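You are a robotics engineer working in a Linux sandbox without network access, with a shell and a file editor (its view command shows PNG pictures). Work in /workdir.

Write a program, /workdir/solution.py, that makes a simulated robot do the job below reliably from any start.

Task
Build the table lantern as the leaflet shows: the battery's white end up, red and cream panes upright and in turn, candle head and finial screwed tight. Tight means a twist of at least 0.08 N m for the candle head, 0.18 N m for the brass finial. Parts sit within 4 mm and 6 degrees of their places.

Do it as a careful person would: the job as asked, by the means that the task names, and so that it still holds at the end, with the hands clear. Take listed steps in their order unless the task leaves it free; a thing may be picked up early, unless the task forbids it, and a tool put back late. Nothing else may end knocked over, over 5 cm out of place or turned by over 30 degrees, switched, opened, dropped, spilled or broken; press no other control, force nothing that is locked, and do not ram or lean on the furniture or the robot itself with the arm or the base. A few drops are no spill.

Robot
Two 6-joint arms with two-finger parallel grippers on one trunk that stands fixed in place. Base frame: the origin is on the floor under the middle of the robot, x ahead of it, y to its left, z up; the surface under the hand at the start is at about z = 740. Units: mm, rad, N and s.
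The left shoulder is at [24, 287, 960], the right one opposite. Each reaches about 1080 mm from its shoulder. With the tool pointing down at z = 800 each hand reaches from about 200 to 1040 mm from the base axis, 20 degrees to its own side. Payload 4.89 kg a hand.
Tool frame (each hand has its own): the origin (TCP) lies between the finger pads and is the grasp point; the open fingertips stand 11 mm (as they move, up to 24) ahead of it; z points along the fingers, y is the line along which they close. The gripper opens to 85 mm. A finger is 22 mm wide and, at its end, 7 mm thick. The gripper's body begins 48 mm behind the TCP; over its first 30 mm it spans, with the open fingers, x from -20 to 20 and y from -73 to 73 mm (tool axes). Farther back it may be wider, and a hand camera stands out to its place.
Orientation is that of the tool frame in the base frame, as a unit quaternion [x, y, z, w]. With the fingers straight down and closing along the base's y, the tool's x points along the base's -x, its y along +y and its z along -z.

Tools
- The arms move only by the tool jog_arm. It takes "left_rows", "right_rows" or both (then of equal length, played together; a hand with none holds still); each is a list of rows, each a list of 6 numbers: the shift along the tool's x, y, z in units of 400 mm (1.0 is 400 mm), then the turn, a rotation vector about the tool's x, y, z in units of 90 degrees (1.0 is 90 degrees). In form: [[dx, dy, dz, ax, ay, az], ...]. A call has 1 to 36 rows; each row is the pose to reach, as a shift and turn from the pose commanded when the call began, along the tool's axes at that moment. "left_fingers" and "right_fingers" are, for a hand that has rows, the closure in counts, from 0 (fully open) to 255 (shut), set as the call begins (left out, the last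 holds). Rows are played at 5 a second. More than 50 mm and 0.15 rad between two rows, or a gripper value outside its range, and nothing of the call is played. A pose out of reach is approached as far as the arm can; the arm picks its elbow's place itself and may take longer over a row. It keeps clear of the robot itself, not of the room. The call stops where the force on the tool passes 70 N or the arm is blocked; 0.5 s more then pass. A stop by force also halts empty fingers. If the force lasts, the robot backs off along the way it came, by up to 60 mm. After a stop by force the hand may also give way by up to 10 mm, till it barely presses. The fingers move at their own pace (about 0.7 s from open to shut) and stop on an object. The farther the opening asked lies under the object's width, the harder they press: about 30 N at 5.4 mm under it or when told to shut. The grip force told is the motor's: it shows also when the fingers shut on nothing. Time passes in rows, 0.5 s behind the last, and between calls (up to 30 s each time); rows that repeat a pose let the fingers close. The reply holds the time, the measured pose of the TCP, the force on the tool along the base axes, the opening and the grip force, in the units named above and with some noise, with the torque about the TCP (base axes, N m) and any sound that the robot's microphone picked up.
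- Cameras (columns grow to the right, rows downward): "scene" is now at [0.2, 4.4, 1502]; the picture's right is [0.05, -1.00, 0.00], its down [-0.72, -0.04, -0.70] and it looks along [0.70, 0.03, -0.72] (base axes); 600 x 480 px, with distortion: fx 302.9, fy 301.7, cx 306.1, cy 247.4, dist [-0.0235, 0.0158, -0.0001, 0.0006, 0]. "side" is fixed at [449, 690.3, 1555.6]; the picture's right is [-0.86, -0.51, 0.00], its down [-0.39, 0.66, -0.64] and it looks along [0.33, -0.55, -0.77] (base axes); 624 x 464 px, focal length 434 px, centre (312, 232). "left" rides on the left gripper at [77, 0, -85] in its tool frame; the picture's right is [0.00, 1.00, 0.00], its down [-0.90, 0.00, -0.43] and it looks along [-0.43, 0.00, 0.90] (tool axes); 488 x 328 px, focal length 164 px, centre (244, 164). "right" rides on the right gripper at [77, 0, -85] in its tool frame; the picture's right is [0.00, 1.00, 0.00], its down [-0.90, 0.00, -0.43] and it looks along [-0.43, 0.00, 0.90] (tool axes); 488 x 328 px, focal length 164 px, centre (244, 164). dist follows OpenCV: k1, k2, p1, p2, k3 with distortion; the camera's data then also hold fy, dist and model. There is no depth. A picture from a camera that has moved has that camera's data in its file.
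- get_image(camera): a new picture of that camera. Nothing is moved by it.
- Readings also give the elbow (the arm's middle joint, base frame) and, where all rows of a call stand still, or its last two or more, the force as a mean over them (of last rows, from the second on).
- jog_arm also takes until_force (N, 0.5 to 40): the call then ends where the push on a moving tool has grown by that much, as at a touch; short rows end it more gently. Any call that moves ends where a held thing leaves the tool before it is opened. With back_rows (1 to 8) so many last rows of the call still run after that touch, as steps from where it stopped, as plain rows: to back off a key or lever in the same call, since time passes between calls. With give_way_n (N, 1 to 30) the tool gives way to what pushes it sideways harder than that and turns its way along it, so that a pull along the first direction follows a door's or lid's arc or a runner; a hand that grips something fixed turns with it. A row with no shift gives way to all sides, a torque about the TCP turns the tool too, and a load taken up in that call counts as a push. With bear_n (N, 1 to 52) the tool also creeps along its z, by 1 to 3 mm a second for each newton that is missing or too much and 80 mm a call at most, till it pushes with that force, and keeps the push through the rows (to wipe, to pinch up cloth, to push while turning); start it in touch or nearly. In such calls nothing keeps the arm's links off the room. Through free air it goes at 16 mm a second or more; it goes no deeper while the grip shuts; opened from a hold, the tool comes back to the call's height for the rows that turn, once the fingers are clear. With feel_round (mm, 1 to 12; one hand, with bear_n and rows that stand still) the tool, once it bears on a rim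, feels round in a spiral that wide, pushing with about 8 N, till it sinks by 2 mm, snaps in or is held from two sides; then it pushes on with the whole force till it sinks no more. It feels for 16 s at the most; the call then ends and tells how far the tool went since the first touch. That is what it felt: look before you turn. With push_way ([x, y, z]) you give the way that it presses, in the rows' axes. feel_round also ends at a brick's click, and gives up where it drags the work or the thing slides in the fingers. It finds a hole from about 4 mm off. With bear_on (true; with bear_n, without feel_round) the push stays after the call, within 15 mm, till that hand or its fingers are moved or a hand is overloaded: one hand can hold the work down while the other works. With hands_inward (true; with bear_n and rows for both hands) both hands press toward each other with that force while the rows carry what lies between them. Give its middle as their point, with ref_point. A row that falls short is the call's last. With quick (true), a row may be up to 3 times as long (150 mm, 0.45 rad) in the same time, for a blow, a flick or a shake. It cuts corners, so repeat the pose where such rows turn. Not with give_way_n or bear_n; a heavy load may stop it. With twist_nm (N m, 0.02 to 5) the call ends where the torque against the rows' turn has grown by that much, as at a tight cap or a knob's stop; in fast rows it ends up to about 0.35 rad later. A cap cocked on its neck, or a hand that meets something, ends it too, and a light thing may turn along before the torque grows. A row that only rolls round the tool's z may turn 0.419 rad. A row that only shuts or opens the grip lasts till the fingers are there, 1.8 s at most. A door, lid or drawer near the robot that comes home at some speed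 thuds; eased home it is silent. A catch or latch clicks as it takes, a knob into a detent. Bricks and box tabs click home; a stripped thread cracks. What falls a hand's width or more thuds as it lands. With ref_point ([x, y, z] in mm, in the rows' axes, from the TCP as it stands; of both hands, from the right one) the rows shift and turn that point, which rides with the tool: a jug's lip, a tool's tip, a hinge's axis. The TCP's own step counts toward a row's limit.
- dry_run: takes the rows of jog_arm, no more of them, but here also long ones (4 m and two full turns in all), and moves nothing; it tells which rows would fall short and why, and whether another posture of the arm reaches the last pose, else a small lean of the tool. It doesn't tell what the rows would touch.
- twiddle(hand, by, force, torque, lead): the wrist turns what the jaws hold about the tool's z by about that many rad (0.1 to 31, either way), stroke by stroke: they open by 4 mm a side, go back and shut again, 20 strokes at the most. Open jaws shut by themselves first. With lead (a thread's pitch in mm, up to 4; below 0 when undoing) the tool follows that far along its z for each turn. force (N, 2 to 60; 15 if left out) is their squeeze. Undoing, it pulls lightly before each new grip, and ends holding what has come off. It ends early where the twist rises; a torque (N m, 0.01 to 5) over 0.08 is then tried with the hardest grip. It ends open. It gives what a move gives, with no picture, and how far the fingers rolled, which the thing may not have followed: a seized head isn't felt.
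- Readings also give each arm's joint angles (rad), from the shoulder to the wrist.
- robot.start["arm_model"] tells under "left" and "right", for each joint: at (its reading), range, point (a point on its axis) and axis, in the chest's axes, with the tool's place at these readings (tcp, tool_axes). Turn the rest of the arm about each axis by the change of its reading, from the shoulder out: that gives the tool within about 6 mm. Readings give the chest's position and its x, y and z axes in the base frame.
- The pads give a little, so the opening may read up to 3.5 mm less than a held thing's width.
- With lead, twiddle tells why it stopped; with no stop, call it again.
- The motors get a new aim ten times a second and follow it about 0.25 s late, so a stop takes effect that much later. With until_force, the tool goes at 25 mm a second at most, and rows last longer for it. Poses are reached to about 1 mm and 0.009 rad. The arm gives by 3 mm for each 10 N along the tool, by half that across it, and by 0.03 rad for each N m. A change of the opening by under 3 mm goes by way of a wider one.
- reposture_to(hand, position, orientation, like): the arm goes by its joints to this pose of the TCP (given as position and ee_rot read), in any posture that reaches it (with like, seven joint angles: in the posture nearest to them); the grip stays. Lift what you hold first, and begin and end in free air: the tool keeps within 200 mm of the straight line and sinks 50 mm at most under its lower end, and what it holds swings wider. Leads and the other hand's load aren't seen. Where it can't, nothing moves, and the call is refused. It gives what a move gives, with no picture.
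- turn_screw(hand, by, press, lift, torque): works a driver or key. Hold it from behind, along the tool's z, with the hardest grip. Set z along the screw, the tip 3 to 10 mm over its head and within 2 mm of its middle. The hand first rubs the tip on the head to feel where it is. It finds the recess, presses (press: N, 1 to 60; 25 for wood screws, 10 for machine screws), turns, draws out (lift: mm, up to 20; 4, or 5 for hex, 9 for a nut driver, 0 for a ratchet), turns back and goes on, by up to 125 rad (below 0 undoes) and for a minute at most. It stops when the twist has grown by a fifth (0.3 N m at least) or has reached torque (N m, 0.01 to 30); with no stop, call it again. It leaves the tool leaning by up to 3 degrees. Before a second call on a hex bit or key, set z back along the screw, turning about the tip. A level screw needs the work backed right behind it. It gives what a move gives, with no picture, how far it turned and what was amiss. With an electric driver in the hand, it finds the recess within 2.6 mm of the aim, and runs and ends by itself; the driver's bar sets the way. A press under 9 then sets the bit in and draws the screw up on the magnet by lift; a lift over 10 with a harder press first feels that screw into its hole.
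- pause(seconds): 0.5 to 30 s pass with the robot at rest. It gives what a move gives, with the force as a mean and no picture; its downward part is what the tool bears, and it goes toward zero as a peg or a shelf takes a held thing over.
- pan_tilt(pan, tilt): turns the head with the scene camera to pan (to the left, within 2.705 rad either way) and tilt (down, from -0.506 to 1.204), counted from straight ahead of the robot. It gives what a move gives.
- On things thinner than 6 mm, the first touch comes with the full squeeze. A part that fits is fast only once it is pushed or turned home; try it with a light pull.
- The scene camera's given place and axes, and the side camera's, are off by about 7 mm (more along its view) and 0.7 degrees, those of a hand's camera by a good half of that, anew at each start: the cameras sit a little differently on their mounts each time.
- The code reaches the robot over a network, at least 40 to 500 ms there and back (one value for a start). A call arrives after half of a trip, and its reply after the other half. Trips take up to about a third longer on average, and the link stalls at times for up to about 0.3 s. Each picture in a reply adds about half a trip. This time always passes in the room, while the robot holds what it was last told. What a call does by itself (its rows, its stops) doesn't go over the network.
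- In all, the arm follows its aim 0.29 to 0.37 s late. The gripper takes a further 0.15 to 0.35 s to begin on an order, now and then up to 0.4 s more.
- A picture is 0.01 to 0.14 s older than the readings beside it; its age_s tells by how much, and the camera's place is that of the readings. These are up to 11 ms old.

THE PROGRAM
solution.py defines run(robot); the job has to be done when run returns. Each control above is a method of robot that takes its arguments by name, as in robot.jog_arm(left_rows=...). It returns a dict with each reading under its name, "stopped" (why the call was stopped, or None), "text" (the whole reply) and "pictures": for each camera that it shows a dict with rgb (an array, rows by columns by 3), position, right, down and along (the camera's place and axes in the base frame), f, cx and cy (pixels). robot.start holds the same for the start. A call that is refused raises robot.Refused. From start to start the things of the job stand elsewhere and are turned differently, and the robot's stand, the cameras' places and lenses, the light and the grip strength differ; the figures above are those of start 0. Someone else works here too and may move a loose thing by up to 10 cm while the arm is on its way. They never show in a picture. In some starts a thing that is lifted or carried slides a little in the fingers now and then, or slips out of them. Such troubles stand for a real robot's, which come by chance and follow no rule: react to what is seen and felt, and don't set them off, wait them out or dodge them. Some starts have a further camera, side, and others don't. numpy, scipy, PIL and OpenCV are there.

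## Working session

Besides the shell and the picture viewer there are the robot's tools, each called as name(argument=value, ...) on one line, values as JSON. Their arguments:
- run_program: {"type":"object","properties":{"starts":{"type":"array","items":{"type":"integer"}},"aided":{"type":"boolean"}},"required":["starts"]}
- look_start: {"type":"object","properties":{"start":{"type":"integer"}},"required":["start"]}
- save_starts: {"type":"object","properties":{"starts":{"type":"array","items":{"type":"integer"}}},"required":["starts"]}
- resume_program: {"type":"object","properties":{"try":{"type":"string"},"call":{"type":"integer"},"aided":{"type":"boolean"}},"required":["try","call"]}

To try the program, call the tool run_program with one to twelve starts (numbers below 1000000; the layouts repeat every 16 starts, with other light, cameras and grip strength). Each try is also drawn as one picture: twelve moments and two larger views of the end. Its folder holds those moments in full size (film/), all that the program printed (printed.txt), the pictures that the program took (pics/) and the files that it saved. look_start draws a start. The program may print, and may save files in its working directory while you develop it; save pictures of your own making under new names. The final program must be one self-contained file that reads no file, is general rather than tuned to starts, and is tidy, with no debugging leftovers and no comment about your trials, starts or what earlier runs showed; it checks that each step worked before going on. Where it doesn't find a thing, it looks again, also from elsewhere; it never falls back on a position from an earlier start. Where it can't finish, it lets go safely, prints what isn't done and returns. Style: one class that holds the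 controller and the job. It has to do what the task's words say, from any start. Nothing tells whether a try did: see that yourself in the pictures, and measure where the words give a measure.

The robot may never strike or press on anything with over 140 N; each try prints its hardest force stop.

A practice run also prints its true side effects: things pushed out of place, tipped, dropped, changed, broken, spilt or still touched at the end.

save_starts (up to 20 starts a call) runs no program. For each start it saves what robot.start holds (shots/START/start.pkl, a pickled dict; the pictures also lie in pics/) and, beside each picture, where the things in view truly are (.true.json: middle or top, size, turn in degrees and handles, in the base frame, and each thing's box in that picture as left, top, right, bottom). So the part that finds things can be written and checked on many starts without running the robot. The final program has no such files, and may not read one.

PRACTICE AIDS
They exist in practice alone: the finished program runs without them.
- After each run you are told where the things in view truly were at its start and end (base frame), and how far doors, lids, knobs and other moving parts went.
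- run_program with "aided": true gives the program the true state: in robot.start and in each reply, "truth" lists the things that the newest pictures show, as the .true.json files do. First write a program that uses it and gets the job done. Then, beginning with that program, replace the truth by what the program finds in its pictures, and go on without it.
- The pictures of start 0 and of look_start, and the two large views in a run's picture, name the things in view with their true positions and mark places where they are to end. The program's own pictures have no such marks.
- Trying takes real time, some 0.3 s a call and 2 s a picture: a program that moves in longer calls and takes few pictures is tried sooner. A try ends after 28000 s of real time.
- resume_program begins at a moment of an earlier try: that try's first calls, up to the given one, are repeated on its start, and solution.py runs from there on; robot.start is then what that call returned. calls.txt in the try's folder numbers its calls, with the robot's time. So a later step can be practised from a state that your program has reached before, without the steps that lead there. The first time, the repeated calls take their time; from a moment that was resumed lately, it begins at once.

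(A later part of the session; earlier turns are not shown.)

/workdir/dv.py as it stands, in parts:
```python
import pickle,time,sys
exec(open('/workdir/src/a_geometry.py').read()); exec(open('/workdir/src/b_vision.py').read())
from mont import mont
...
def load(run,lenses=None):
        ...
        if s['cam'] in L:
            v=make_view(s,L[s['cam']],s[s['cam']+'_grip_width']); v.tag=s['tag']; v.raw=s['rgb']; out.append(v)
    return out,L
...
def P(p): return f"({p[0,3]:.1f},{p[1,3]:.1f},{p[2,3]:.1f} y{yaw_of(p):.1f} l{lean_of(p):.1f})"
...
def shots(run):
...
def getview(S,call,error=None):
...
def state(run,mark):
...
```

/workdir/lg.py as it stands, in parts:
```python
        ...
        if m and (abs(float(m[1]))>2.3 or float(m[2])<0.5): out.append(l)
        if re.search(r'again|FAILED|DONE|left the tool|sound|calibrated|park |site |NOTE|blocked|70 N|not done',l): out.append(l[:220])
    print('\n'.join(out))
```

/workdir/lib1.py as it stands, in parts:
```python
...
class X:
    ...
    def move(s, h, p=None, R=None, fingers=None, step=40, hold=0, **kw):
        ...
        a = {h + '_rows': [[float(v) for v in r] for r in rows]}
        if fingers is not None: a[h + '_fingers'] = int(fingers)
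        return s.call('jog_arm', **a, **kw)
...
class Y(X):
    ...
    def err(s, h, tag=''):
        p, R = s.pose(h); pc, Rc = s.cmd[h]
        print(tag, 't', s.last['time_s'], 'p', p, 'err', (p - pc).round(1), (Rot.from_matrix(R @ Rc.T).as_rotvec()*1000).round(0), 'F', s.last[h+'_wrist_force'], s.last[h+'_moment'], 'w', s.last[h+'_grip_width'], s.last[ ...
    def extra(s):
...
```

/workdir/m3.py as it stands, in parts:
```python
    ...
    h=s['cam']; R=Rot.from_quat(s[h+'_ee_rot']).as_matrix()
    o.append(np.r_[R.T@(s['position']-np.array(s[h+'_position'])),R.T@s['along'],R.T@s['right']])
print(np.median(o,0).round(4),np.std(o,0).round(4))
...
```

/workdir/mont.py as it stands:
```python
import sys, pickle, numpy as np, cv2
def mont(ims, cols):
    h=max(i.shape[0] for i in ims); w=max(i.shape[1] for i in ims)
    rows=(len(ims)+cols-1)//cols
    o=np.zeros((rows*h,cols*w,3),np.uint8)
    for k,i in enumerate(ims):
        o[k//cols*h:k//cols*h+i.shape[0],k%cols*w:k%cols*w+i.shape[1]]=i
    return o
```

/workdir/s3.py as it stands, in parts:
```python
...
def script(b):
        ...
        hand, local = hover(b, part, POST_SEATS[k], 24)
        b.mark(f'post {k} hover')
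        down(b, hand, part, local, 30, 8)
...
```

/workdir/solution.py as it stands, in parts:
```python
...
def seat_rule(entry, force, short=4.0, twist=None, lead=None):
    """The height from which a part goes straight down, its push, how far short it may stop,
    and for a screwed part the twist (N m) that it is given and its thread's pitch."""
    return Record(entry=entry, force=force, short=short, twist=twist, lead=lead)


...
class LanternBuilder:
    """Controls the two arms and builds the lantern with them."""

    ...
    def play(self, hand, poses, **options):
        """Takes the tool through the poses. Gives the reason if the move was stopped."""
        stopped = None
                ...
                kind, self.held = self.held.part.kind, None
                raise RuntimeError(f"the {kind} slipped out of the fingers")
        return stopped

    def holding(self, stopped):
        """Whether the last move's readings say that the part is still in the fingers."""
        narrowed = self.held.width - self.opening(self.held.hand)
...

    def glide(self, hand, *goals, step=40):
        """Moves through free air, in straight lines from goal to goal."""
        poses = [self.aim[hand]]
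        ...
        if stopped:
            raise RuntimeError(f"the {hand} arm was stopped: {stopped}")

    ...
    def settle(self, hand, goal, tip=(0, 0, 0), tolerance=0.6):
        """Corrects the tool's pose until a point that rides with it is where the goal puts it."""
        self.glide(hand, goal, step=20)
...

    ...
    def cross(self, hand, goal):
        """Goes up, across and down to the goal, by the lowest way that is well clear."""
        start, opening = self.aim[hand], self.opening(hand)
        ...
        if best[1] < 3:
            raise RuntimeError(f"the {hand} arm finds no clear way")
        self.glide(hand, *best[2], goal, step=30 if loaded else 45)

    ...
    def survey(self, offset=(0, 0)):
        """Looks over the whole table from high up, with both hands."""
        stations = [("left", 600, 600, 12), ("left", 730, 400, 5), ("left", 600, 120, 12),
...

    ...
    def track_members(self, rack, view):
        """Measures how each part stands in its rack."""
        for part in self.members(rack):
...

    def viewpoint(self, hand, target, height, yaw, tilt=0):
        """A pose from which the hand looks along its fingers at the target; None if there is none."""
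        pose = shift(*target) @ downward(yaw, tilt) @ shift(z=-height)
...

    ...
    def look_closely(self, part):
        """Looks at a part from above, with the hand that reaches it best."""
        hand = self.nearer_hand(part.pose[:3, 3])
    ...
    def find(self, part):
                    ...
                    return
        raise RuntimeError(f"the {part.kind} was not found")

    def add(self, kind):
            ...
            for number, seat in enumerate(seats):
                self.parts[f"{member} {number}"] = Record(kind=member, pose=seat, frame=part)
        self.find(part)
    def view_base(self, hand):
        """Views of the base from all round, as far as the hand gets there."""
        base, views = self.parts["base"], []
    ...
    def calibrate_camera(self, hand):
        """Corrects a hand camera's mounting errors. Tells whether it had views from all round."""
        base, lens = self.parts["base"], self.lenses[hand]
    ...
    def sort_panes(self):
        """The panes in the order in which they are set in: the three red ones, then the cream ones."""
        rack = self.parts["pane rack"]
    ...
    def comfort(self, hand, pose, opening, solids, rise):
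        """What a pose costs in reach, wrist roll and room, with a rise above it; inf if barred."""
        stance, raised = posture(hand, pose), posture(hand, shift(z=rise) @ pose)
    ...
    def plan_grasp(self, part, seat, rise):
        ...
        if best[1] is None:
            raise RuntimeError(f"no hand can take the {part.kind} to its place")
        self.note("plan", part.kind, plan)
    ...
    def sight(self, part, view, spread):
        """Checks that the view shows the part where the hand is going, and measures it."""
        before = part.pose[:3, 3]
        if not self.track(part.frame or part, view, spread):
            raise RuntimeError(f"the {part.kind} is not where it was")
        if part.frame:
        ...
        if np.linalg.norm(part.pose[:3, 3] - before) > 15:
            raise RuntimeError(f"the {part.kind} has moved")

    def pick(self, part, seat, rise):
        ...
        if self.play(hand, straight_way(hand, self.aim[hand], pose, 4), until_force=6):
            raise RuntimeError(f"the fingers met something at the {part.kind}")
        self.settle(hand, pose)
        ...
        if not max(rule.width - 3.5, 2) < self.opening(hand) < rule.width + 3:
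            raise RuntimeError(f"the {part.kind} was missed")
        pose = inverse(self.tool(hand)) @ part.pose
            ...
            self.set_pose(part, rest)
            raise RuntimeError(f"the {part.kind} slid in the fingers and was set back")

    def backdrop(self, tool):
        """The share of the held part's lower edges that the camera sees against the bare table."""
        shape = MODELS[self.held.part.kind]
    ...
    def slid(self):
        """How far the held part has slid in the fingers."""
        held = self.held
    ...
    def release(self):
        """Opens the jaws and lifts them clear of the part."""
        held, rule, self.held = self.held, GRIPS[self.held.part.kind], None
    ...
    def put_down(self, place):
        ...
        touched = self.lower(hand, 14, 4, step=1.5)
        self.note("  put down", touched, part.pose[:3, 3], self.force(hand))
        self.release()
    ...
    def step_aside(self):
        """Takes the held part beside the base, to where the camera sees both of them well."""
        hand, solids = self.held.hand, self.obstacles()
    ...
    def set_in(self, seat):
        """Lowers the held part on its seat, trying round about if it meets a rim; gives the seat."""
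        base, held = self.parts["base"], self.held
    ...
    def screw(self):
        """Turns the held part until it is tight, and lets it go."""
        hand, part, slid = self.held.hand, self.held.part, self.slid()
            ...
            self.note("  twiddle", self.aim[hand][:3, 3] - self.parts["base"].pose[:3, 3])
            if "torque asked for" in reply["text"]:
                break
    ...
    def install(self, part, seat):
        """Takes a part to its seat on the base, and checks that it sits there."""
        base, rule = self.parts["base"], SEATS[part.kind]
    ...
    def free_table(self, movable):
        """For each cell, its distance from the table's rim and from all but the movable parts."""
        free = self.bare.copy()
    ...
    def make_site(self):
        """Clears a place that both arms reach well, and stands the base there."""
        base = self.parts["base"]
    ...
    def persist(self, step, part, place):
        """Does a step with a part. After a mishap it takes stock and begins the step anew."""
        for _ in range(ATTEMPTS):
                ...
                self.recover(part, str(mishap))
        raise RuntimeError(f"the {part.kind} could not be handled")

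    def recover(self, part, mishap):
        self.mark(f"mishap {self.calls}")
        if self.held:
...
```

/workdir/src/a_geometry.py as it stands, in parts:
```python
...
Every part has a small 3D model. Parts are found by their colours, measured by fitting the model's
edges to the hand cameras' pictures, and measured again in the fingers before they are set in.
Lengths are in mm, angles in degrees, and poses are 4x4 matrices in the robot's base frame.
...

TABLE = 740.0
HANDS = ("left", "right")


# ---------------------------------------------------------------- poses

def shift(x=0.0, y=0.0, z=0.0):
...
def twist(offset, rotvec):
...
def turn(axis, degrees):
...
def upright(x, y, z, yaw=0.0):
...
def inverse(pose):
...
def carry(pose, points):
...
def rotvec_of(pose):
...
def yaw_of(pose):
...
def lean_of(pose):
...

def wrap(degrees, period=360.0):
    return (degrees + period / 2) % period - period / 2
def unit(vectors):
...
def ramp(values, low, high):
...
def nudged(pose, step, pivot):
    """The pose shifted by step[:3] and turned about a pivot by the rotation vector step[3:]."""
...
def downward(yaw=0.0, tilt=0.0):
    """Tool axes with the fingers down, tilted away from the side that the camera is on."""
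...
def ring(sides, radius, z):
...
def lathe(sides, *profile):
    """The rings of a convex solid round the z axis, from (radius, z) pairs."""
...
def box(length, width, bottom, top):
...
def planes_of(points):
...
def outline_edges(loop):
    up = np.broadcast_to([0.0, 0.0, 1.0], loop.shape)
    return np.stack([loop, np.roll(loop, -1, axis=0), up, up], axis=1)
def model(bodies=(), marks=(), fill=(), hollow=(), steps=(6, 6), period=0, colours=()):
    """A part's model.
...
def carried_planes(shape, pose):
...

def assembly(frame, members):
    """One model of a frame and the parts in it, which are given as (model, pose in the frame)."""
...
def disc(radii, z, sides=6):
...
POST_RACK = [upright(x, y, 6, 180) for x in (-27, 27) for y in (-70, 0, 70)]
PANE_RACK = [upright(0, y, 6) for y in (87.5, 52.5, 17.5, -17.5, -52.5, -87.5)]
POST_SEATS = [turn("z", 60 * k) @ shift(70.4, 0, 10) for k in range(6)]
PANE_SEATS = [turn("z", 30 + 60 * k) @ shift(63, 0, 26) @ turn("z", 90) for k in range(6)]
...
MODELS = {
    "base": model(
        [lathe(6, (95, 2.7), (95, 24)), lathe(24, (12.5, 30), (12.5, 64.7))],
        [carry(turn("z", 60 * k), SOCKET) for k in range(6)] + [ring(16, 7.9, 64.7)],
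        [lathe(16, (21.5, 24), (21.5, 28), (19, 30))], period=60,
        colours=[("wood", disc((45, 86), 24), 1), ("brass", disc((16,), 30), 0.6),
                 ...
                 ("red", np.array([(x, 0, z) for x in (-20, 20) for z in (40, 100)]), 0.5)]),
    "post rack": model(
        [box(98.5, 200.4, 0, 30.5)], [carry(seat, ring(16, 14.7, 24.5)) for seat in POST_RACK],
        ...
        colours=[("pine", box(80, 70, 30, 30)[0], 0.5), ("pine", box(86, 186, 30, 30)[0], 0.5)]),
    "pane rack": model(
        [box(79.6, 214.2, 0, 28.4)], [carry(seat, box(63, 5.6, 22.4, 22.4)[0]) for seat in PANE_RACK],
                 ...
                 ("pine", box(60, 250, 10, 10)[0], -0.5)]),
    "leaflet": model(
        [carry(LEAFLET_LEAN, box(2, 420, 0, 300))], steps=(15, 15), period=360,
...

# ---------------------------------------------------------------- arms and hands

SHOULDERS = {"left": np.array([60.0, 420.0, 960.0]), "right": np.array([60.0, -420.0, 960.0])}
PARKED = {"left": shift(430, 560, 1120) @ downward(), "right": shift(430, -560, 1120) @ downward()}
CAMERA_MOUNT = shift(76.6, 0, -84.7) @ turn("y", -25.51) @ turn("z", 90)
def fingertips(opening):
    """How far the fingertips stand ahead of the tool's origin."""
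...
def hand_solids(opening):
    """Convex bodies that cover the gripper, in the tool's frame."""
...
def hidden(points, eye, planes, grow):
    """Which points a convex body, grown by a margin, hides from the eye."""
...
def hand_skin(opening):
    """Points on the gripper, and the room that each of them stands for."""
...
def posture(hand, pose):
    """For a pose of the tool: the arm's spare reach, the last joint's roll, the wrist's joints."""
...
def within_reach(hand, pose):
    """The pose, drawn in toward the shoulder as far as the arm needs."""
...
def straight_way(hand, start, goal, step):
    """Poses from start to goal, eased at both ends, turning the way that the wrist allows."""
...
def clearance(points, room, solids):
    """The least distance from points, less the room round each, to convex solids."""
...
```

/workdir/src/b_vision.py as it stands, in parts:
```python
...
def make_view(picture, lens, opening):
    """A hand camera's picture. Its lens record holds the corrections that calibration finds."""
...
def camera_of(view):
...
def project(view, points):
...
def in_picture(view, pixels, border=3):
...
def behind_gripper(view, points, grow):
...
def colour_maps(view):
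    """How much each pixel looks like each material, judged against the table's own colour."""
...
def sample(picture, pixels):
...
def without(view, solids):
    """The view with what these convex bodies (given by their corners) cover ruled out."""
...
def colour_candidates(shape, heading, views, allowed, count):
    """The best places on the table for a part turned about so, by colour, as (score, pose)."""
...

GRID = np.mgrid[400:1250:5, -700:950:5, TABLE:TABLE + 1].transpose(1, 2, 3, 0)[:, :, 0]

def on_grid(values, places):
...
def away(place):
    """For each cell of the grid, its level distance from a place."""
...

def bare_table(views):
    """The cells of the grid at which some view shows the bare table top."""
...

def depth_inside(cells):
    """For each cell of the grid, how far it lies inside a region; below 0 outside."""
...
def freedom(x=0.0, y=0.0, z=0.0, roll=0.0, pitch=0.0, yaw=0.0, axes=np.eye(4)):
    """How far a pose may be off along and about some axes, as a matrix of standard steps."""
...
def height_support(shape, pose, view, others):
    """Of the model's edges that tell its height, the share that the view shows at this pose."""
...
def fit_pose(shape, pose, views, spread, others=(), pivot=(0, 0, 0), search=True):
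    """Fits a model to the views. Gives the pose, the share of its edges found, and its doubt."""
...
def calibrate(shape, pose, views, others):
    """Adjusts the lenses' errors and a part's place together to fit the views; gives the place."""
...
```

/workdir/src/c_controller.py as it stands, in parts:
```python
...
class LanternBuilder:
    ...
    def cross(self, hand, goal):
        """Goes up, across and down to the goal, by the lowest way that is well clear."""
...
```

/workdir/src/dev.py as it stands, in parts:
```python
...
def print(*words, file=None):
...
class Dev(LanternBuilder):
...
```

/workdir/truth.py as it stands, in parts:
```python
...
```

```bash
cd /workdir; rm -rf src_v2; cp -r src src_v2; python3 - <<'E'
import re
a=open('src/a_geometry.py').read()
a=a.replace('''TABLE = 740.0
HANDS = ("left", "right")
''','''TABLE = 740.0
TABLE_SIZE = np.array([690.0, 1277.0])
HANDS = ("left", "right")
UP = np.array([0.0, 0.0, 1.0])
''')
a=a.replace('''def wrap(degrees''','''def standing(pose):
    return lean_of(pose) < 25


def wrap(degrees''')
a=a.replace("up = np.broadcast_to([0.0, 0.0, 1.0], loop.shape)","up = np.broadcast_to(UP, loop.shape)")
a=a.replace('''def assembly(frame''','''def middle_of(shape, pose):
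    return carry(pose, (0, 0, shape.height / 2))


def flipped(shape, pose):
    """The pose with the part's two ends swapped."""
    return pose @ shift(z=shape.height) @ turn("x", 180)


def resting(shape, pose):
    """The pose, tipped and lowered so that the part rests on the table with its lowest face."""
    corners = np.concatenate(shape.solids)
    normals = planes_of(corners)[:, :3] @ pose[:3, :3].T
    tip = np.cross(normals[normals[:, 2].argmin()], -UP)
    pose = nudged(pose, np.r_[0, 0, 0, unit(tip) * np.arcsin(np.linalg.norm(tip))], middle_of(shape, pose))
    return shift(z=TABLE - carry(pose, corners)[:, 2].min()) @ pose


def lying(shape, pose):
    """The pose of the part when it is laid on its side."""
    across = unit(np.cross(UP, pose[:3, 2])) if abs(pose[2, 2]) < 0.9 else pose[:3, 0]
    step = np.r_[0, 0, 0, across * np.radians(90 - lean_of(pose))]
    return resting(shape, nudged(pose, step, middle_of(shape, pose)))


def assembly(frame''')
a=a.replace('''        [lathe(16, (21.5, 24), (21.5, 28), (19, 30))], period=60,''','''        [lathe(16, (21.5, 24), (21.5, 28), (19, 30)), lathe(6, (80, 0), (80, 3))], period=60,''')
a=a.replace('''    "leaflet": model(''','''    "block": model(
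        [box(52.5, 52.5, 0, 25)], period=90,
        colours=[("pine", box(34, 34, 25, 25)[0], 1), ("pine", disc((55,), 10, 10), -1)]),
    "leaflet": model(''')
a=a.replace('''

# ---------------------------------------------------------------- arms and hands
''','''

def rod(materials, radius, bottom, top):
    """Points inside a round piece, which show one of the materials, and points round it."""
    heights = np.linspace(bottom + 3, top - 3, 5)
    outside = [ring(5, radius + 9, z) for z in heights[::2]]
    outside += [ring(4, radius / 2, z) for z in (bottom - 8, top + 8)]
    return [(materials, np.concatenate([ring(3, radius / 2, z) for z in heights]), 1),
            (materials, np.concatenate(outside), -1)]


def sheet(xs, zs):
    return np.array([(x, 0, z) for x in xs for z in zs], float)


# How the parts that can topple look from any side, as (materials, points, weight).
PANE_COLOURS = ("red", "green", "yellow", "white")
LOOKS = {
    "battery": rod(("blue",), 7, 0, 34) + [(("white", "paper", "frost"), disc((3,), 42, 3), 0.3)],
    "candle head": rod(("white", "paper"), 17, 0, 40) + [(("brass", "wood"), sheet([0], (47, 50, 53)), 0.5)],
    "chimney": rod(("frost", "paper", "white"), 26.5, 0, 99.5),
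    "finial": rod(("brass",), 14, 0, 30),
    "post": rod(("wood",), 9, 0, 142),
    "pane": [(PANE_COLOURS, sheet((-22, 0, 22), (3, 25, 50, 75, 100, 122)), 1),
             (PANE_COLOURS, np.r_[sheet((-39, 39), (10, 45, 80, 115)), sheet((-20, 0, 20), (-9, 134))], -1)],
}


# ---------------------------------------------------------------- arms and hands
''')
a=a.replace("shift(430, 560, 1120) @ downward(), \"right\": shift(430, -560, 1120)","shift(430, 540, 1120) @ downward(), \"right\": shift(430, -540, 1120)")
open('src/a_geometry.py','w').write(a)

b=open('src/b_vision.py').read()
i=b.index('def bare_table'); j=b.index('def depth_inside')
b=b[:i]+'''def table_corner(views):
    """The near right corner of the table top, from where the views show it bare."""
    seen = np.max([sample(colour_maps(view)["table"], project(view, GRID)) for view in views], axis=0)
    labels = ndimage.label(ndimage.binary_opening(seen > 0.5, np.ones((3, 3))))[0]
    middle = labels[(np.abs(GRID[..., :2] - (780, 100)) < (180, 400)).all(axis=-1)]
    bare = labels == np.bincount(middle[middle > 0]).argmax()
    near = [GRID[column.argmax(), 0, 0] for column in bare.T[np.abs(GRID[0, :, 1]) < 350] if column.any()]
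    right = [GRID[0, row.argmax(), 1] for row in bare[np.abs(GRID[:, 0, 0] - 800) < 170] if row.any()]
    return np.array([np.percentile(near, 30), np.median(right)])


'''+b[j:]
b=b.replace('''GRID = np.mgrid[400:1250:5''','''def evidence(points, views, materials):
    """How surely all the views that can see these points show one of the materials there."""
    value, count = 1.0, 0
    for view in views:
        maps, pixels = colour_maps(view), project(view, points)
        seen = sample(maps["open"], pixels) > 0.5
        shown = sample(np.max([maps[material] for material in materials], axis=0), pixels)
        value, count = np.minimum(value, np.where(seen, shown, 1.0)), count + seen
    return np.where(count > 1, value, 0.3)


def looks_score(looks, poses, views):
    """How well the colours in the views agree with a part in each of these poses."""
    return sum(weight * evidence(probes @ poses[:, :3, :3].transpose(0, 2, 1) + poses[:, None, :3, 3],
                                 views, materials).mean(axis=1) for materials, probes, weight in looks)


def toppled_candidates(shape, looks, views, low, high, count):
    """The poses, however the part may lie, that agree best with the colours between two corners."""
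    random, (materials, inside, _) = np.random.default_rng(0), looks[0]
    seeds = np.dstack([random.uniform(low, high, (900, 900, 2)), TABLE + 220 * random.random((900, 900)) ** 2.5])
    seeds = seeds[evidence(seeds, views, materials) > 0.45]
    if not len(seeds):
        return []

    def merit(poses):
        lowest = (poses[:, 2, :3] @ np.concatenate(shape.solids).T).min(axis=1) + poses[:, 2, 3] - TABLE
        return looks_score(looks, poses, views) - ramp(-lowest, 4, 12) - 0.1 * ramp(lowest, 3, 10)

    size = 24000
    angles = np.c_[random.uniform(0, 360, size), random.choice([0, 90, 90, 180], size), np.zeros(size)]
    poses = np.tile(np.eye(4), (size, 1, 1))
    poses[:, :3, :3] = Rotation.from_euler("ZXZ", angles, degrees=True).as_matrix()
    poses[::3, :3, :3] = Rotation.random(size // 3, 0).as_matrix()
    anchors = inside[random.integers(len(inside), size=size), :, None]
    poses[:, :3, 3] = seeds[random.integers(len(seeds), size=size)] - (poses[:, :3, :3] @ anchors)[..., 0]
    poses, centre = poses[np.argsort(-merit(poses))[:200]], shift(z=shape.height / 2)
    for reach in (6, 4, 3, 2, 1.5, 1):
        steps = np.tile(np.eye(4), (len(poses) * 16, 1, 1))
        noise = random.normal(size=(len(steps), 6)) * reach * (np.arange(len(steps)) % 16 > 0)[:, None]
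        steps[:, :3, 3] = noise[:, :3]
        steps[:, :3, :3] = Rotation.from_rotvec(noise[:, 3:] * 1.5 / shape.height).as_matrix()
        tries = np.repeat(poses, 16, axis=0) @ centre @ steps @ inverse(centre)
        poses = tries[merit(tries).reshape(-1, 16).argmax(axis=1) + 16 * np.arange(len(poses))]
    scores, middles, found = merit(poses), (poses @ centre)[:, :3, 3], []
    while len(found) < count and scores.max() > 0.12:
        best = scores.argmax()
        found.append(poses[best])
        scores[(np.linalg.norm(middles - middles[best], axis=1) < shape.height / 2)
               & (np.abs(poses[:, :3, 2] @ poses[best, :3, 2]) > 0.8)] = 0
    return found


def picture_is_upright(pose, views):
    """Whether a pane in this pose has its blossoms or leaves, which fill the upper half, on top."""
    face, moment = sheet(range(-20, 21, 2), range(14, 112, 2)), 0.0
    for view in views:
        pixels = project(view, carry(pose, face))[None]
        red, green, _ = sample(view.rgb, pixels)[0].T + 10
        seen = sample(colour_maps(view)["open"], pixels)[0] > 0.5
        if seen.mean() > 0.9:
            motif = np.abs(np.log(red / green) - np.median(np.log(red / green)))
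            moment += (motif * seen) @ (face[:, 2] - face[:, 2].mean())
    return moment >= 0


GRID = np.mgrid[400:1250:5''')
open('src/b_vision.py','w').write(b)
E
cat > t20.py <<'E'
from dv import *
for r in ['021_start17','021_start18']+[f'022_start{k}' for k in range(19,27)]:
    b=state(r,'found'); S=shots(r)
    views=[getview(S,c,np.zeros(7)) for c in sorted(S)[:5]]
    corner=table_corner(views[1:])
    views=[getview(S,c,b.lenses[S[c][0]['hand']].error) for c in sorted(S)[:5]]
    corners=[carry(o.pose,s) for o in b.parts.values() for s in MODELS[o.kind].solids]
    c=colour_candidates(MODELS['block'],0,[without(v,corners) for v in views],lambda p:((p[:,:2]>corner)&(p[:,:2]<corner+TABLE_SIZE)).all(1),3)
    print(r,corner,[(round(s,2),P(p),round(fit_pose(MODELS['block'],p,views,freedom(8,8,yaw=3)).support,2)) for s,p in c[:2]])
E
python3 t20.py
```

```text
021_start17 [ 490. -585.] [(np.float32(0.87), '(689.0,459.7,740.0 y4.5 l0.0)', np.float64(0.69)), (np.float32(0.86), '(505.0,-327.7,740.0 y-0.0 l0.0)', np.float64(0.34))]
021_start18 [ 590. -490.] [(np.float32(0.99), '(784.9,557.1,740.0 y4.5 l0.0)', np.float64(0.83)), (np.float32(0.74), '(596.2,753.6,740.0 y12.0 l0.0)', np.float64(0.27))]
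022_start19 [ 485. -540.] [(np.float32(1.0), '(687.5,503.0,740.0 y4.5 l0.0)', np.float64(0.85)), (np.float32(0.87), '(500.3,-182.3,740.0 y-12.0 l0.0)', np.float64(0.19))]
022_start20 [ 535. -385.] [(np.float32(1.0), '(737.0,656.1,740.0 y-6.0 l0.0)', np.float64(0.94)), (np.float32(0.94), '(546.7,-29.1,740.0 y19.5 l0.0)', np.float64(0.29))]
022_start21 [ 530. -380.] [(np.float32(1.0), '(737.0,656.1,740.0 y-0.0 l0.0)', np.float64(0.83)), (np.float32(0.93), '(546.7,322.0,740.0 y13.5 l0.0)', np.float64(0.22))]
022_start22 [ 535. -380.] [(np.float32(1.0), '(732.3,656.1,740.0 y-0.0 l0.0)', np.float64(0.94)), (np.float32(0.99), '(545.2,-46.1,740.0 y-16.5 l0.0)', np.float64(0.39))]
022_start23 [ 540. -540.] [(np.float32(0.99), '(735.4,504.5,740.0 y-1.5 l0.0)', np.float64(0.89)), (np.float32(0.99), '(545.2,357.6,740.0 y15.0 l0.0)', np.float64(0.35))]
022_start24 [ 535. -440.] [(np.float32(1.0), '(737.0,605.1,740.0 y4.5 l0.0)', np.float64(0.91)), (np.float32(0.99), '(546.7,-64.7,740.0 y-15.0 l0.0)', np.float64(0.33))]
022_start25 [ 540. -435.] [(np.float32(1.0), '(737.0,605.1,740.0 y-0.0 l0.0)', np.float64(0.92)), (np.float32(0.79), '(546.7,428.7,740.0 y10.5 l0.0)', np.float64(0.33))]
022_start26 [ 485. -590.] [(np.float32(1.0), '(685.9,451.9,740.0 y4.5 l0.0)', np.float64(0.85)), (np.float32(0.87), '(500.3,312.7,740.0 y-9.0 l0.0)', np.float64(0.31))]
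```

```bash
cd /workdir; cat > src/c_controller.py <<'E'


# ---------------------------------------------------------------- the job

def grip_rule(heights, width, yaws=range(0, 360, 15), tilts=(0, 15, 30), spare=24, lift=12, toppled=None):
    """Where and how a standing part is pinched, how much wider the jaws open, how far it is lifted,
    and the height, width and spare opening of the pinch if it has toppled."""
    return Record(heights=heights, width=width, yaws=yaws, tilts=tilts, spare=spare, lift=lift,
                  toppled=toppled or (heights[0], width, 16))


def seat_rule(entry, force, short=4.0, twist=None, lead=None):
    """The height from which a part goes straight down, its push, how far short it may stop,
    and for a screwed part the twist (N m) that it is given and its thread's pitch."""
    return Record(entry=entry, force=force, short=short, twist=twist, lead=lead)


GRIPS = {
    "base": grip_rule((48,), 25),
    "battery": grip_rule((42,), 14, toppled=(35, 14, 16)),
    "candle head": grip_rule((26,), 34, tilts=(0,)),
    "chimney": grip_rule((86,), 53, spare=22, toppled=(76, 53, 16)),
    "post": grip_rule((120, 127), 19, yaws=(60, 90, 120, 240, 270, 300), spare=11, lift=30,
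                      toppled=(105, 20, 20)),
    "pane": grip_rule((106, 114, 122), 4, yaws=(0, 180), spare=14, lift=28, toppled=(105, 60, 11)),
    "crown": grip_rule((42,), 24, yaws=range(0, 360, 60)),
    "roof": grip_rule((46,), 46, yaws=range(0, 360, 60), tilts=(0,)),
    "finial": grip_rule((19.5,), 26, tilts=(0,), toppled=(18, 26, 22)),
}
SEATS = {
    "battery": seat_rule(65, 6, short=12),
    "candle head": seat_rule(81, 5, short=8, twist=0.13, lead=1.5),
    "chimney": seat_rule(120, 6, short=3),
    "post": seat_rule(26, 10),
    "pane": seat_rule(152.5, 6, short=55),
    "crown": seat_rule(152.5, 10, short=3),
    "roof": seat_rule(220, 8),
    "finial": seat_rule(220.5, 5, short=10.5, twist=0.26, lead=1.25),
}
RACKS = {"post rack": ("post", POST_RACK, freedom(1.2, 1.2, 0, 0.7, 0.7, 1.5)),
         "pane rack": ("pane", PANE_RACK, freedom(0.8, 0.5, 0, 2.5, 0.3, 0.5))}
PROBES = [(0, 0), (0, 0), (0, 1.5), (0, -1.5), (1.5, 0), (-1.5, 0), (0, 0),
          (1.5, 2.6), (-1.5, -2.6), (-1.5, 2.6), (1.5, -2.6), (3, 0), (-3, 0)]
SURVEY_OFFSETS = [(0, 0), (110, -90), (-60, 80), (60, 150)]
SAFE_HEIGHT = TABLE + 200
EDGE_GRIP_GAP = 42
ATTEMPTS = 7


class LanternBuilder:
    """Controls the two arms and builds the lantern with them."""

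    def __init__(self, robot):
        self.robot = robot
        self.readings = dict(robot.start)
        self.aim = {hand: self.tool(hand) for hand in HANDS}
        self.lenses = {hand: Record(error=np.zeros(7), white=None) for hand in HANDS}
        self.parts = {}
        self.held = None
        self.overview = []
        self.table = None
        self.wall = np.inf
        self.panes = None  # dev

    # ------------------------------------------------------------ moving

    def call(self, control, **arguments):
        reply = getattr(self.robot, control)(**arguments)
        self.readings.update(reply)
        if self.held:
            self.set_pose(self.held.part, self.tool(self.held.hand) @ self.held.pose)
        return reply

    def tool(self, hand):
        rotation = Rotation.from_quat(self.readings[hand + "_ee_rot"])
        return twist(self.readings[hand + "_position"], rotation.as_rotvec())

    def opening(self, hand):
        return float(np.clip(self.readings[hand + "_grip_width"], 0, 85))

    def loaded(self, hand):
        return bool(self.held) and self.held.hand == hand

    def play(self, hand, poses, **options):
        """Takes the tool through the poses. Gives the reason if the move was stopped."""
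        stopped = None
        while poses and not stopped:
            batch, poses = poses[:20], poses[20:]
            steps = [inverse(self.aim[hand]) @ pose for pose in batch]
            rows = [np.r_[step[:3, 3] / 400, rotvec_of(step) / (np.pi / 2)].tolist() for step in steps]
            stopped = self.call("jog_arm", **{hand + "_rows": rows}, **options)["stopped"]
            miss = inverse(batch[-1]) @ self.tool(hand)
            arrived = np.linalg.norm(miss[:3, 3]) < 5 and np.linalg.norm(rotvec_of(miss)) < 0.02
            self.aim[hand] = batch[-1] if arrived and not stopped else self.tool(hand)
            if self.loaded(hand) and not self.holding(stopped):
                kind, self.held = self.held.part.kind, None
                raise RuntimeError(f"the {kind} slipped out of the fingers")
        return stopped

    def holding(self, stopped):
        """Whether the last move's readings say that the part is still in the fingers."""
        narrowed = self.held.width - self.opening(self.held.hand)
        return "left the tool" not in (stopped or "") and narrowed < min(self.held.width / 2, 9)

    def glide(self, hand, *goals, step=40):
        """Moves through free air, in straight lines from goal to goal."""
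        poses = [self.aim[hand]]
        for goal in goals:
            poses += straight_way(hand, poses[-1], goal, step)
        stopped = self.play(hand, poses[1:] + poses[-1:])
        if stopped:
            raise RuntimeError(f"the {hand} arm was stopped: {stopped}")

    def feel(self, hand, goal, force, step):
        """Moves toward the goal until the tool meets this force. Tells whether it did."""
        return bool(self.play(hand, straight_way(hand, self.aim[hand], goal, step), until_force=force))

    def rise(self, hand, height, step=12):
        self.glide(hand, shift(z=height) @ self.aim[hand], step=step)

    def lower(self, hand, depth, force, step=2.5):
        return self.feel(hand, shift(z=-depth) @ self.aim[hand], force, step)

    def settle(self, hand, goal, tip=(0, 0, 0), tolerance=0.6):
        """Corrects the tool's pose until a point that rides with it is where the goal puts it."""
        for _ in range(8):
            tool = self.tool(hand)
            miss, lean = carry(goal, tip) - carry(tool, tip), rotvec_of(goal @ inverse(tool))
            if np.hypot(*miss[:2]) < tolerance and abs(miss[2]) < 1.2 and np.linalg.norm(lean) < 0.009:
                break
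            self.aim[hand] = tool
            better = nudged(tool, np.r_[miss, lean * (np.linalg.norm(lean) > 0.005)], carry(tool, tip))
            self.play(hand, straight_way(hand, tool, better, 10))
            tolerance += 0.04
        self.aim[hand] = self.tool(hand)

    def set_jaws(self, hand, opening):
        counts = int(np.clip(round(255 * (1 - opening / 85.5)), 0, 255))
        self.play(hand, [self.aim[hand]] * 2, **{hand + "_fingers": counts})

    def room(self, hand, pose, opening, solids):
        """The distance from the hand, the wrist and what is held to the table, the wall and solids."""
        points, room = hand_skin(int(np.ceil(opening / 2) * 2))
        if self.loaded(hand):
            skin = carry(self.held.pose, MODELS[self.held.part.kind].skin)
            points, room = np.r_[points, skin], np.r_[room, np.full(len(skin), 2)]
        points, room = np.r_[carry(pose, points), posture(hand, pose).joints], np.r_[room, 65, 65, 65]
        heights = points[:, 2] - TABLE
        fingertip = room == 0
        least = min(np.where(fingertip, 20 * (heights + 1), heights - room).min(),
                    (self.wall - points[:, 1] - room).min())
        return min(least, clearance(points, room, solids)) if least > -3 else least

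    def reachable(self, hand, pose):
        """The pose, drawn in as far as the arm's reach and the wall on the left need."""
        for _ in range(2):
            pose = shift(y=min(0.0, self.wall - 75 - posture(hand, pose).joints[:, 1].max())) @ pose
        return within_reach(hand, pose)

    def travel(self, hand, goal):
        """Parks the other hand and takes this one to the goal, or as near as it can get."""
        self.park(HANDS[hand == "left"])
        self.cross(hand, self.reachable(hand, goal))

    def park(self, hand):
        if np.linalg.norm(self.aim[hand][:3, 3] - PARKED[hand][:3, 3]) > 20:
            self.cross(hand, PARKED[hand])

    def cross(self, hand, goal):
        """Goes up, across and down to the goal, by the lowest way that is well clear."""
        start, opening, loaded = self.aim[hand], self.opening(hand), self.loaded(hand)
        solids, margin = self.obstacles(), 35 if loaded and self.held.part.kind == "pane" else 22
        ends = min(25, *(self.room(hand, pose, opening, solids) - 3 for pose in (start, goal)))
        lowest = max(start[2, 3], goal[2, 3])
        if not loaded and np.linalg.norm((goal - start)[:2, 3]) > 30:
            lowest = max(lowest, SAFE_HEIGHT)
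        best = None
        for height in lowest + np.array([0, 15, 30, 60, 90, 120, 160, 200, 250]):
            tops = [self.reachable(hand, shift(z=height - pose[2, 3]) @ pose) for pose in (start, goal)]
            up, across, down = (min(self.room(hand, pose, opening, solids)
                                    for pose in straight_way(hand, *leg, 30))
                                for leg in zip([start, *tops], [*tops, goal]))
            spare = min(across - margin, min(up, down) - ends)
            if best is None or spare > best[0] + 0.5:
                best = spare, across, tops
            if spare >= 0:
                break
        if best[1] < 3:
            raise RuntimeError(f"the {hand} arm finds no clear way")
        self.glide(hand, *best[2], goal, step=28 if loaded else 45)

    # ------------------------------------------------------------ what is where

    def members(self, frame):
        return [part for part in self.parts.values() if part.frame is frame]

    def shape_of(self, frame):
        return assembly(MODELS[frame.kind], [(MODELS[part.kind], inverse(frame.pose) @ part.pose)
                                             for part in self.members(frame)])

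    def set_pose(self, frame, pose):
        for part in self.members(frame):
            part.pose = pose @ inverse(frame.pose) @ part.pose
        frame.pose = pose

    def others(self, *left_out):
        return [part for part in self.parts.values()
                if not any(one is part or one is part.frame for one in left_out)]

    def obstacles(self, *left_out, with_held=False):
        left_out += (self.held.part,) if self.held and not with_held else ()
        return [planes for part in self.others(*left_out)
                for planes in carried_planes(MODELS[part.kind], part.pose)]

    def free_table(self, *movable):
        """For each cell, its distance from the table's rim and from all but the movable parts."""
        free = self.table > 0
        for part in self.others(*movable):
            sides = ConvexHull(carry(part.pose, MODELS[part.kind].skin)[:, :2]).equations
            free &= (GRID[..., :2] @ sides[:, :2].T + sides[:, 2]).max(axis=-1) > 0
        return depth_inside(free)

    def free_spots(self, part, hand):
        """Some roomy places on the table, well within the hand's reach."""
        room = np.minimum(self.free_table(part), 75)
        merit = np.where((room > MODELS[part.kind].radius + 10) & (GRID[..., 1] < self.wall - 230),
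                         room - 0.4 * np.maximum(away(SHOULDERS[hand]) - 660, 0)
                         - 0.01 * away(part.pose[:3, 3]), -np.inf)
        spots = []
        while len(spots) < 6 and merit.max() > -60:
            spots.append(GRID.reshape(-1, 3)[merit.argmax()])
            merit[away(spots[-1]) < 55] = -np.inf
        return spots

    # ------------------------------------------------------------ looking

    def look(self, hand):
        picture = self.robot.get_image(camera=hand)["pictures"][hand]
        view = make_view(picture, self.lenses[hand], self.opening(hand))
        if self.loaded(hand):
            self.set_pose(self.held.part, view.tool @ self.held.pose)
        return view

    def look_from(self, hand, pose):
        self.travel(hand, pose)
        if self.opening(hand) < 80:
            self.set_jaws(hand, 85)
        return self.look(hand)

    def survey(self, offset=(0, 0)):
        """Looks over the whole table from high up, with both hands."""
        def station(hand, x, y, tilt):
            return self.look_from(hand, shift(x + offset[0], y + offset[1], 1110) @ downward(0, tilt))

        self.overview = [station("right", 620, -300, 12), station("right", 650, -20, 8),
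                         station("left", 600, 120, 12), station("left", 730, 400, 5)]
        if self.table is None:
            corner = table_corner(self.overview)
            self.table = np.minimum(GRID[..., :2] - corner, corner + TABLE_SIZE - GRID[..., :2]).min(axis=-1)
            self.wall = corner[1] + TABLE_SIZE[1] + 15
        self.overview.append(station("left", 600, min(self.wall - 190, 640), 12))

    def candidates(self, part, views, near=False):
        """Fits at the places on the table where the views may show the part standing, best first."""
        shape, others = self.shape_of(part), self.others(part)
        solids = self.obstacles(part, with_held=True)

        def allowed(places):
            free = on_grid(self.table, places) > -10
            if near:
                free &= np.linalg.norm((places - part.pose[:3, 3])[:, :2], axis=1) < 130
            for planes in solids:
                free &= ((places + (0, 0, 5)) @ planes[:, :3].T + planes[:, 3]).max(axis=1) \
                    > min(shape.radius / 2, 20)
            return free

        corners = [carry(other.pose, solid) for other in others for solid in MODELS[other.kind].solids]
        masked = [without(view, corners) for view in views] if shape.radius < 50 else views
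        count = 1 if shape.radius > 50 else 2 if near else 5
        found = []
        for colour, pose in colour_candidates(shape, yaw_of(part.pose), masked, allowed, count):
            fit = fit_pose(shape, pose, views, freedom(8, 8, yaw=3 * bool(shape.period)), solids)
            self.note("  candidate", part.kind, round(colour, 2), fit)  # dev
            if colour > 0.15 and fit.support > 0.35:
                found.append((colour + fit.support, fit))
        return [fit for _, fit in sorted(found, key=lambda entry: -entry[0])]

    def track(self, part, view, spread=3.0):
        """Measures a resting part anew, also if it has moved. Tells whether the view shows it."""
        shape = MODELS[part.kind] if part.kind in RACKS else self.shape_of(part)
        solids = self.obstacles(part, with_held=True)
        if part.kind in RACKS:
            solids += [planes for member in self.members(part)
                       for planes in carried_planes(MODELS[member.kind], member.pose)]
        yaw = spread / 2 * bool(shape.period) if standing(part.pose) else spread * 50 / shape.height
        spread, pivot = freedom(spread, spread, yaw=yaw), (0, 0, shape.height / 2)
        fit = fit_pose(shape, part.pose, [view], spread, solids, pivot)
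        if fit.support < 0.6 and fit.seen > 12 and standing(part.pose) and part.kind not in ("post", "pane"):
            self.note("  poor", part.kind, fit)  # dev
            for found in self.candidates(part, [view], near=True):
                found = fit_pose(shape, found.pose, [view], spread, solids)
                if found.support > max(fit.support + 0.1, 0.55) and found.seen > 12:
                    fit = found
        self.note("  track", part.kind, fit, fit.pose[:2, 3] - part.pose[:2, 3])  # dev
        if fit.support > 0.45:
            self.set_pose(part, fit.pose)
        return fit.support > 0.45

    def track_members(self, rack, view):
        """Measures how each part stands in its rack."""
        for part in self.members(rack):
            spread = np.kron(np.eye(2), part.pose[:3, :3]) @ RACKS[rack.kind][2]
            fit = fit_pose(MODELS[part.kind], part.pose, [view], spread, self.obstacles(part))
            self.note("  in rack", fit, fit.pose[:3, 3] - part.pose[:3, 3])  # dev
            if fit.support > 0.55 and fit.seen > 20:
                part.pose = fit.pose

    def viewpoint(self, hand, target, height, yaw, tilt=0):
        """A pose from which the hand looks along its fingers at the target; None if there is none."""
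        pose = shift(*target) @ downward(yaw, tilt) @ shift(z=-height)
        fits = posture(hand, pose).spare > 0 and abs(posture(hand, pose).roll) < 168
        return pose if fits and self.room(hand, pose, self.opening(hand), self.obstacles()) > 20 else None

    def nearer_hand(self, place):
        return min(HANDS, key=lambda hand: np.linalg.norm(place - SHOULDERS[hand]))

    def look_closely(self, part):
        """Looks at a part from above, with the hand that reaches it best."""
        hand = self.nearer_hand(part.pose[:3, 3])
        height = max(SAFE_HEIGHT, TABLE + self.shape_of(part).height + 60)
        solids, best = self.obstacles(part), None
        heading = posture(hand, part.pose @ downward()).heading
        for yaw in heading + np.array([0, 40, -40, 80, -80, 120, -120, 160, -160]):
            pose = self.reachable(hand, shift(*part.pose[:2, 3], height) @ downward(yaw))
            eye, skin = carry(pose, CAMERA_MOUNT[:3, 3]), carry(part.pose, MODELS[part.kind].skin)
            shown = 1 - np.mean(np.any([hidden(skin, eye, planes, 0) for planes in solids], axis=0))
            score = shown - abs(yaw - heading) / 2000 + min(self.room(hand, pose, 85, solids) - 20, 0)
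            if best is None or score > best[0]:
                best = score, pose
        return self.look_from(hand, best[1])

    def circle(self, place, height=SAFE_HEIGHT, radius=35):
        """Views of a place on the table from three sides."""
        hand, solids, views = self.nearer_hand(place), self.obstacles(), []
        heading = posture(hand, shift(*place) @ downward()).heading
        for yaw in heading + np.array([-115, 0, 115]):
            poses = [self.reachable(hand, shift(*place[:2], height + more) @ downward(yaw) @ shift(x=radius))
                     for more in range(0, 240, 30)]
            views.append(self.look_from(hand, max(poses, key=lambda pose: min(self.room(hand, pose, 85, solids), 25) // 5)))
        return views

    def find(self, part):
        """Finds a standing part in the overview, looking again from elsewhere if need be."""
        for offset in SURVEY_OFFSETS:
            if any(offset):
                self.survey(offset)
            for fit in self.candidates(part, self.overview)[:3]:
                self.set_pose(part, fit.pose)
                if MODELS[part.kind].radius > 35 or self.track(part, self.look_closely(part), 5):
                    return
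        raise RuntimeError(f"the {part.kind} was not found")

    def add(self, kind):
        part = self.parts[kind] = Record(kind=kind, pose=np.eye(4), frame=None)
        if kind in RACKS:
            member, seats, _ = RACKS[kind]
            for number, seat in enumerate(seats):
                self.parts[f"{member} {number}"] = Record(kind=member, pose=seat, frame=part)
        self.find(part)

    def relocate(self, part):
        """Looks for a rack or the base where it was, and then all over the table."""
        if not self.track(part, self.look_closely(part), 5):
            self.survey()
            self.find(part)

    def fit_freely(self, part, pose, views):
        """Fits a part near any pose, and lays it on the table if the views agree with that."""
        shape, solids = MODELS[part.kind], self.obstacles(part)
        pivot, roll, sway = (0, 0, shape.height / 2), 6 * bool(shape.period), 300 / max(shape.height, 50)
        spread = freedom(4, 4, 5, sway, sway, roll, axes=pose)
        fit = fit_pose(shape, pose, views, spread, solids, pivot)
        if part.kind == "post":
            spread = freedom(1.5, 1.5, 3, 1, 1, 10, axes=fit.pose)
            fit = max((fit_pose(shape, fit.pose @ turn("z", angle), views, spread, solids, pivot)
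                       for angle in range(0, 360, 30)), key=lambda one: one.support)
        rest = resting(shape, fit.pose)
        if np.abs(carry(rest, shape.skin) - carry(fit.pose, shape.skin)).max() < 12:
            spread = freedom(2, 2, yaw=roll / 2 if standing(rest) else 3)
            laid = fit_pose(shape, rest, views, spread, solids, pivot)
            fit = laid if laid.support > fit.support - 0.08 else fit
        return fit

    def loose_fits(self, part, views, hints, place, reach):
        """Fits of a part that may lie anyhow near a place or at one of the hints, best first."""
        shape, looks = MODELS[part.kind], LOOKS.get(part.kind)
        if looks:
            alike = [other for other in self.others(part) if MODELS[other.kind].height > 90
                     or any(colour in looks[0][0] for colour, _, _ in MODELS[other.kind].colours)]
            corners = [carry(other.pose, solid) for other in alike for solid in MODELS[other.kind].solids]
            masked = [without(view, corners) for view in views]
            top = GRID[self.table > 0][:, :2]
            low, high = np.maximum(place[:2] - reach, top.min(axis=0)), np.minimum(place[:2] + reach, top.max(axis=0))
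            guesses = toppled_candidates(shape, looks, masked, low, np.maximum(low, high), 3)
        else:
            guesses = [fit.pose for fit in self.candidates(part, views)]
        if part.kind in ("battery", "candle head", "finial"):
            guesses += [flipped(shape, pose) for pose in guesses]
        fits = [self.fit_freely(part, pose, views) for pose in guesses + hints]
        for fit in fits:
            colour = looks_score(looks, fit.pose[None], masked)[0] if looks else 0.5
            fit.merit = fit.support + 0.7 * max(colour, 0)
            self.note("  loose", part.kind, fit, round(colour, 2))  # dev
        return sorted((fit for fit in fits if fit.seen > 12), key=lambda fit: -fit.merit)

    def search(self, part, seats=()):
        """Finds a loose part, in whatever pose it has come to rest."""
        shape, last = MODELS[part.kind], part.pose
        hints = [last, *seats]
        places, seen, offsets = [middle_of(shape, last)], [], list(SURVEY_OFFSETS[:3])
        part.pose = np.eye(4)
        while len(seen) < 7 and (places or offsets):
            if places:
                seen.append(places.pop(0))
                views = self.circle(seen[-1], max(SAFE_HEIGHT, seen[-1][2] + shape.height / 2 + 40))
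                fits = self.loose_fits(part, views, hints, seen[-1], 320)
                if fits and fits[0].support > 0.55 and fits[0].merit > 0.75:
                    if np.linalg.norm(middle_of(shape, fits[0].pose)[:2] - seen[-1][:2]) < 70:
                        part.pose = self.top_end(part, fits[0].pose, views)
                        self.note("FOUND", part.kind, fits[0], P(part.pose))  # dev
                        return
            else:
                self.survey(offsets.pop(0))
                fits = self.loose_fits(part, self.overview, [], last[:3, 3], 2000)
            for fit in fits[:2]:
                place = middle_of(shape, fit.pose)
                if fit.merit > 0.55 and all(np.linalg.norm((place - other)[:2]) > 60 for other in seen + places):
                    places.append(place)
        raise LookupError(f"the {part.kind} was not found")

    def top_end(self, part, pose, views):
        """The pose, turned end for end where the part's shape doesn't tell which end is the top."""
        if part.kind == "pane":
            keep = picture_is_upright(pose, views)
        elif part.kind in ("post", "chimney"):
            toward = unit(SHOULDERS[self.nearer_hand(pose[:3, 3])] - pose[:3, 3])
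            keep = pose[:3, 2] @ (toward * (1, 1, 0) + 6 * UP) > 0
        else:
            keep = True
        return pose if keep else flipped(MODELS[part.kind], pose)

    def view_base(self, hand):
        """Views of the base from all round, as far as the hand gets there."""
        base, views = self.parts["base"], []
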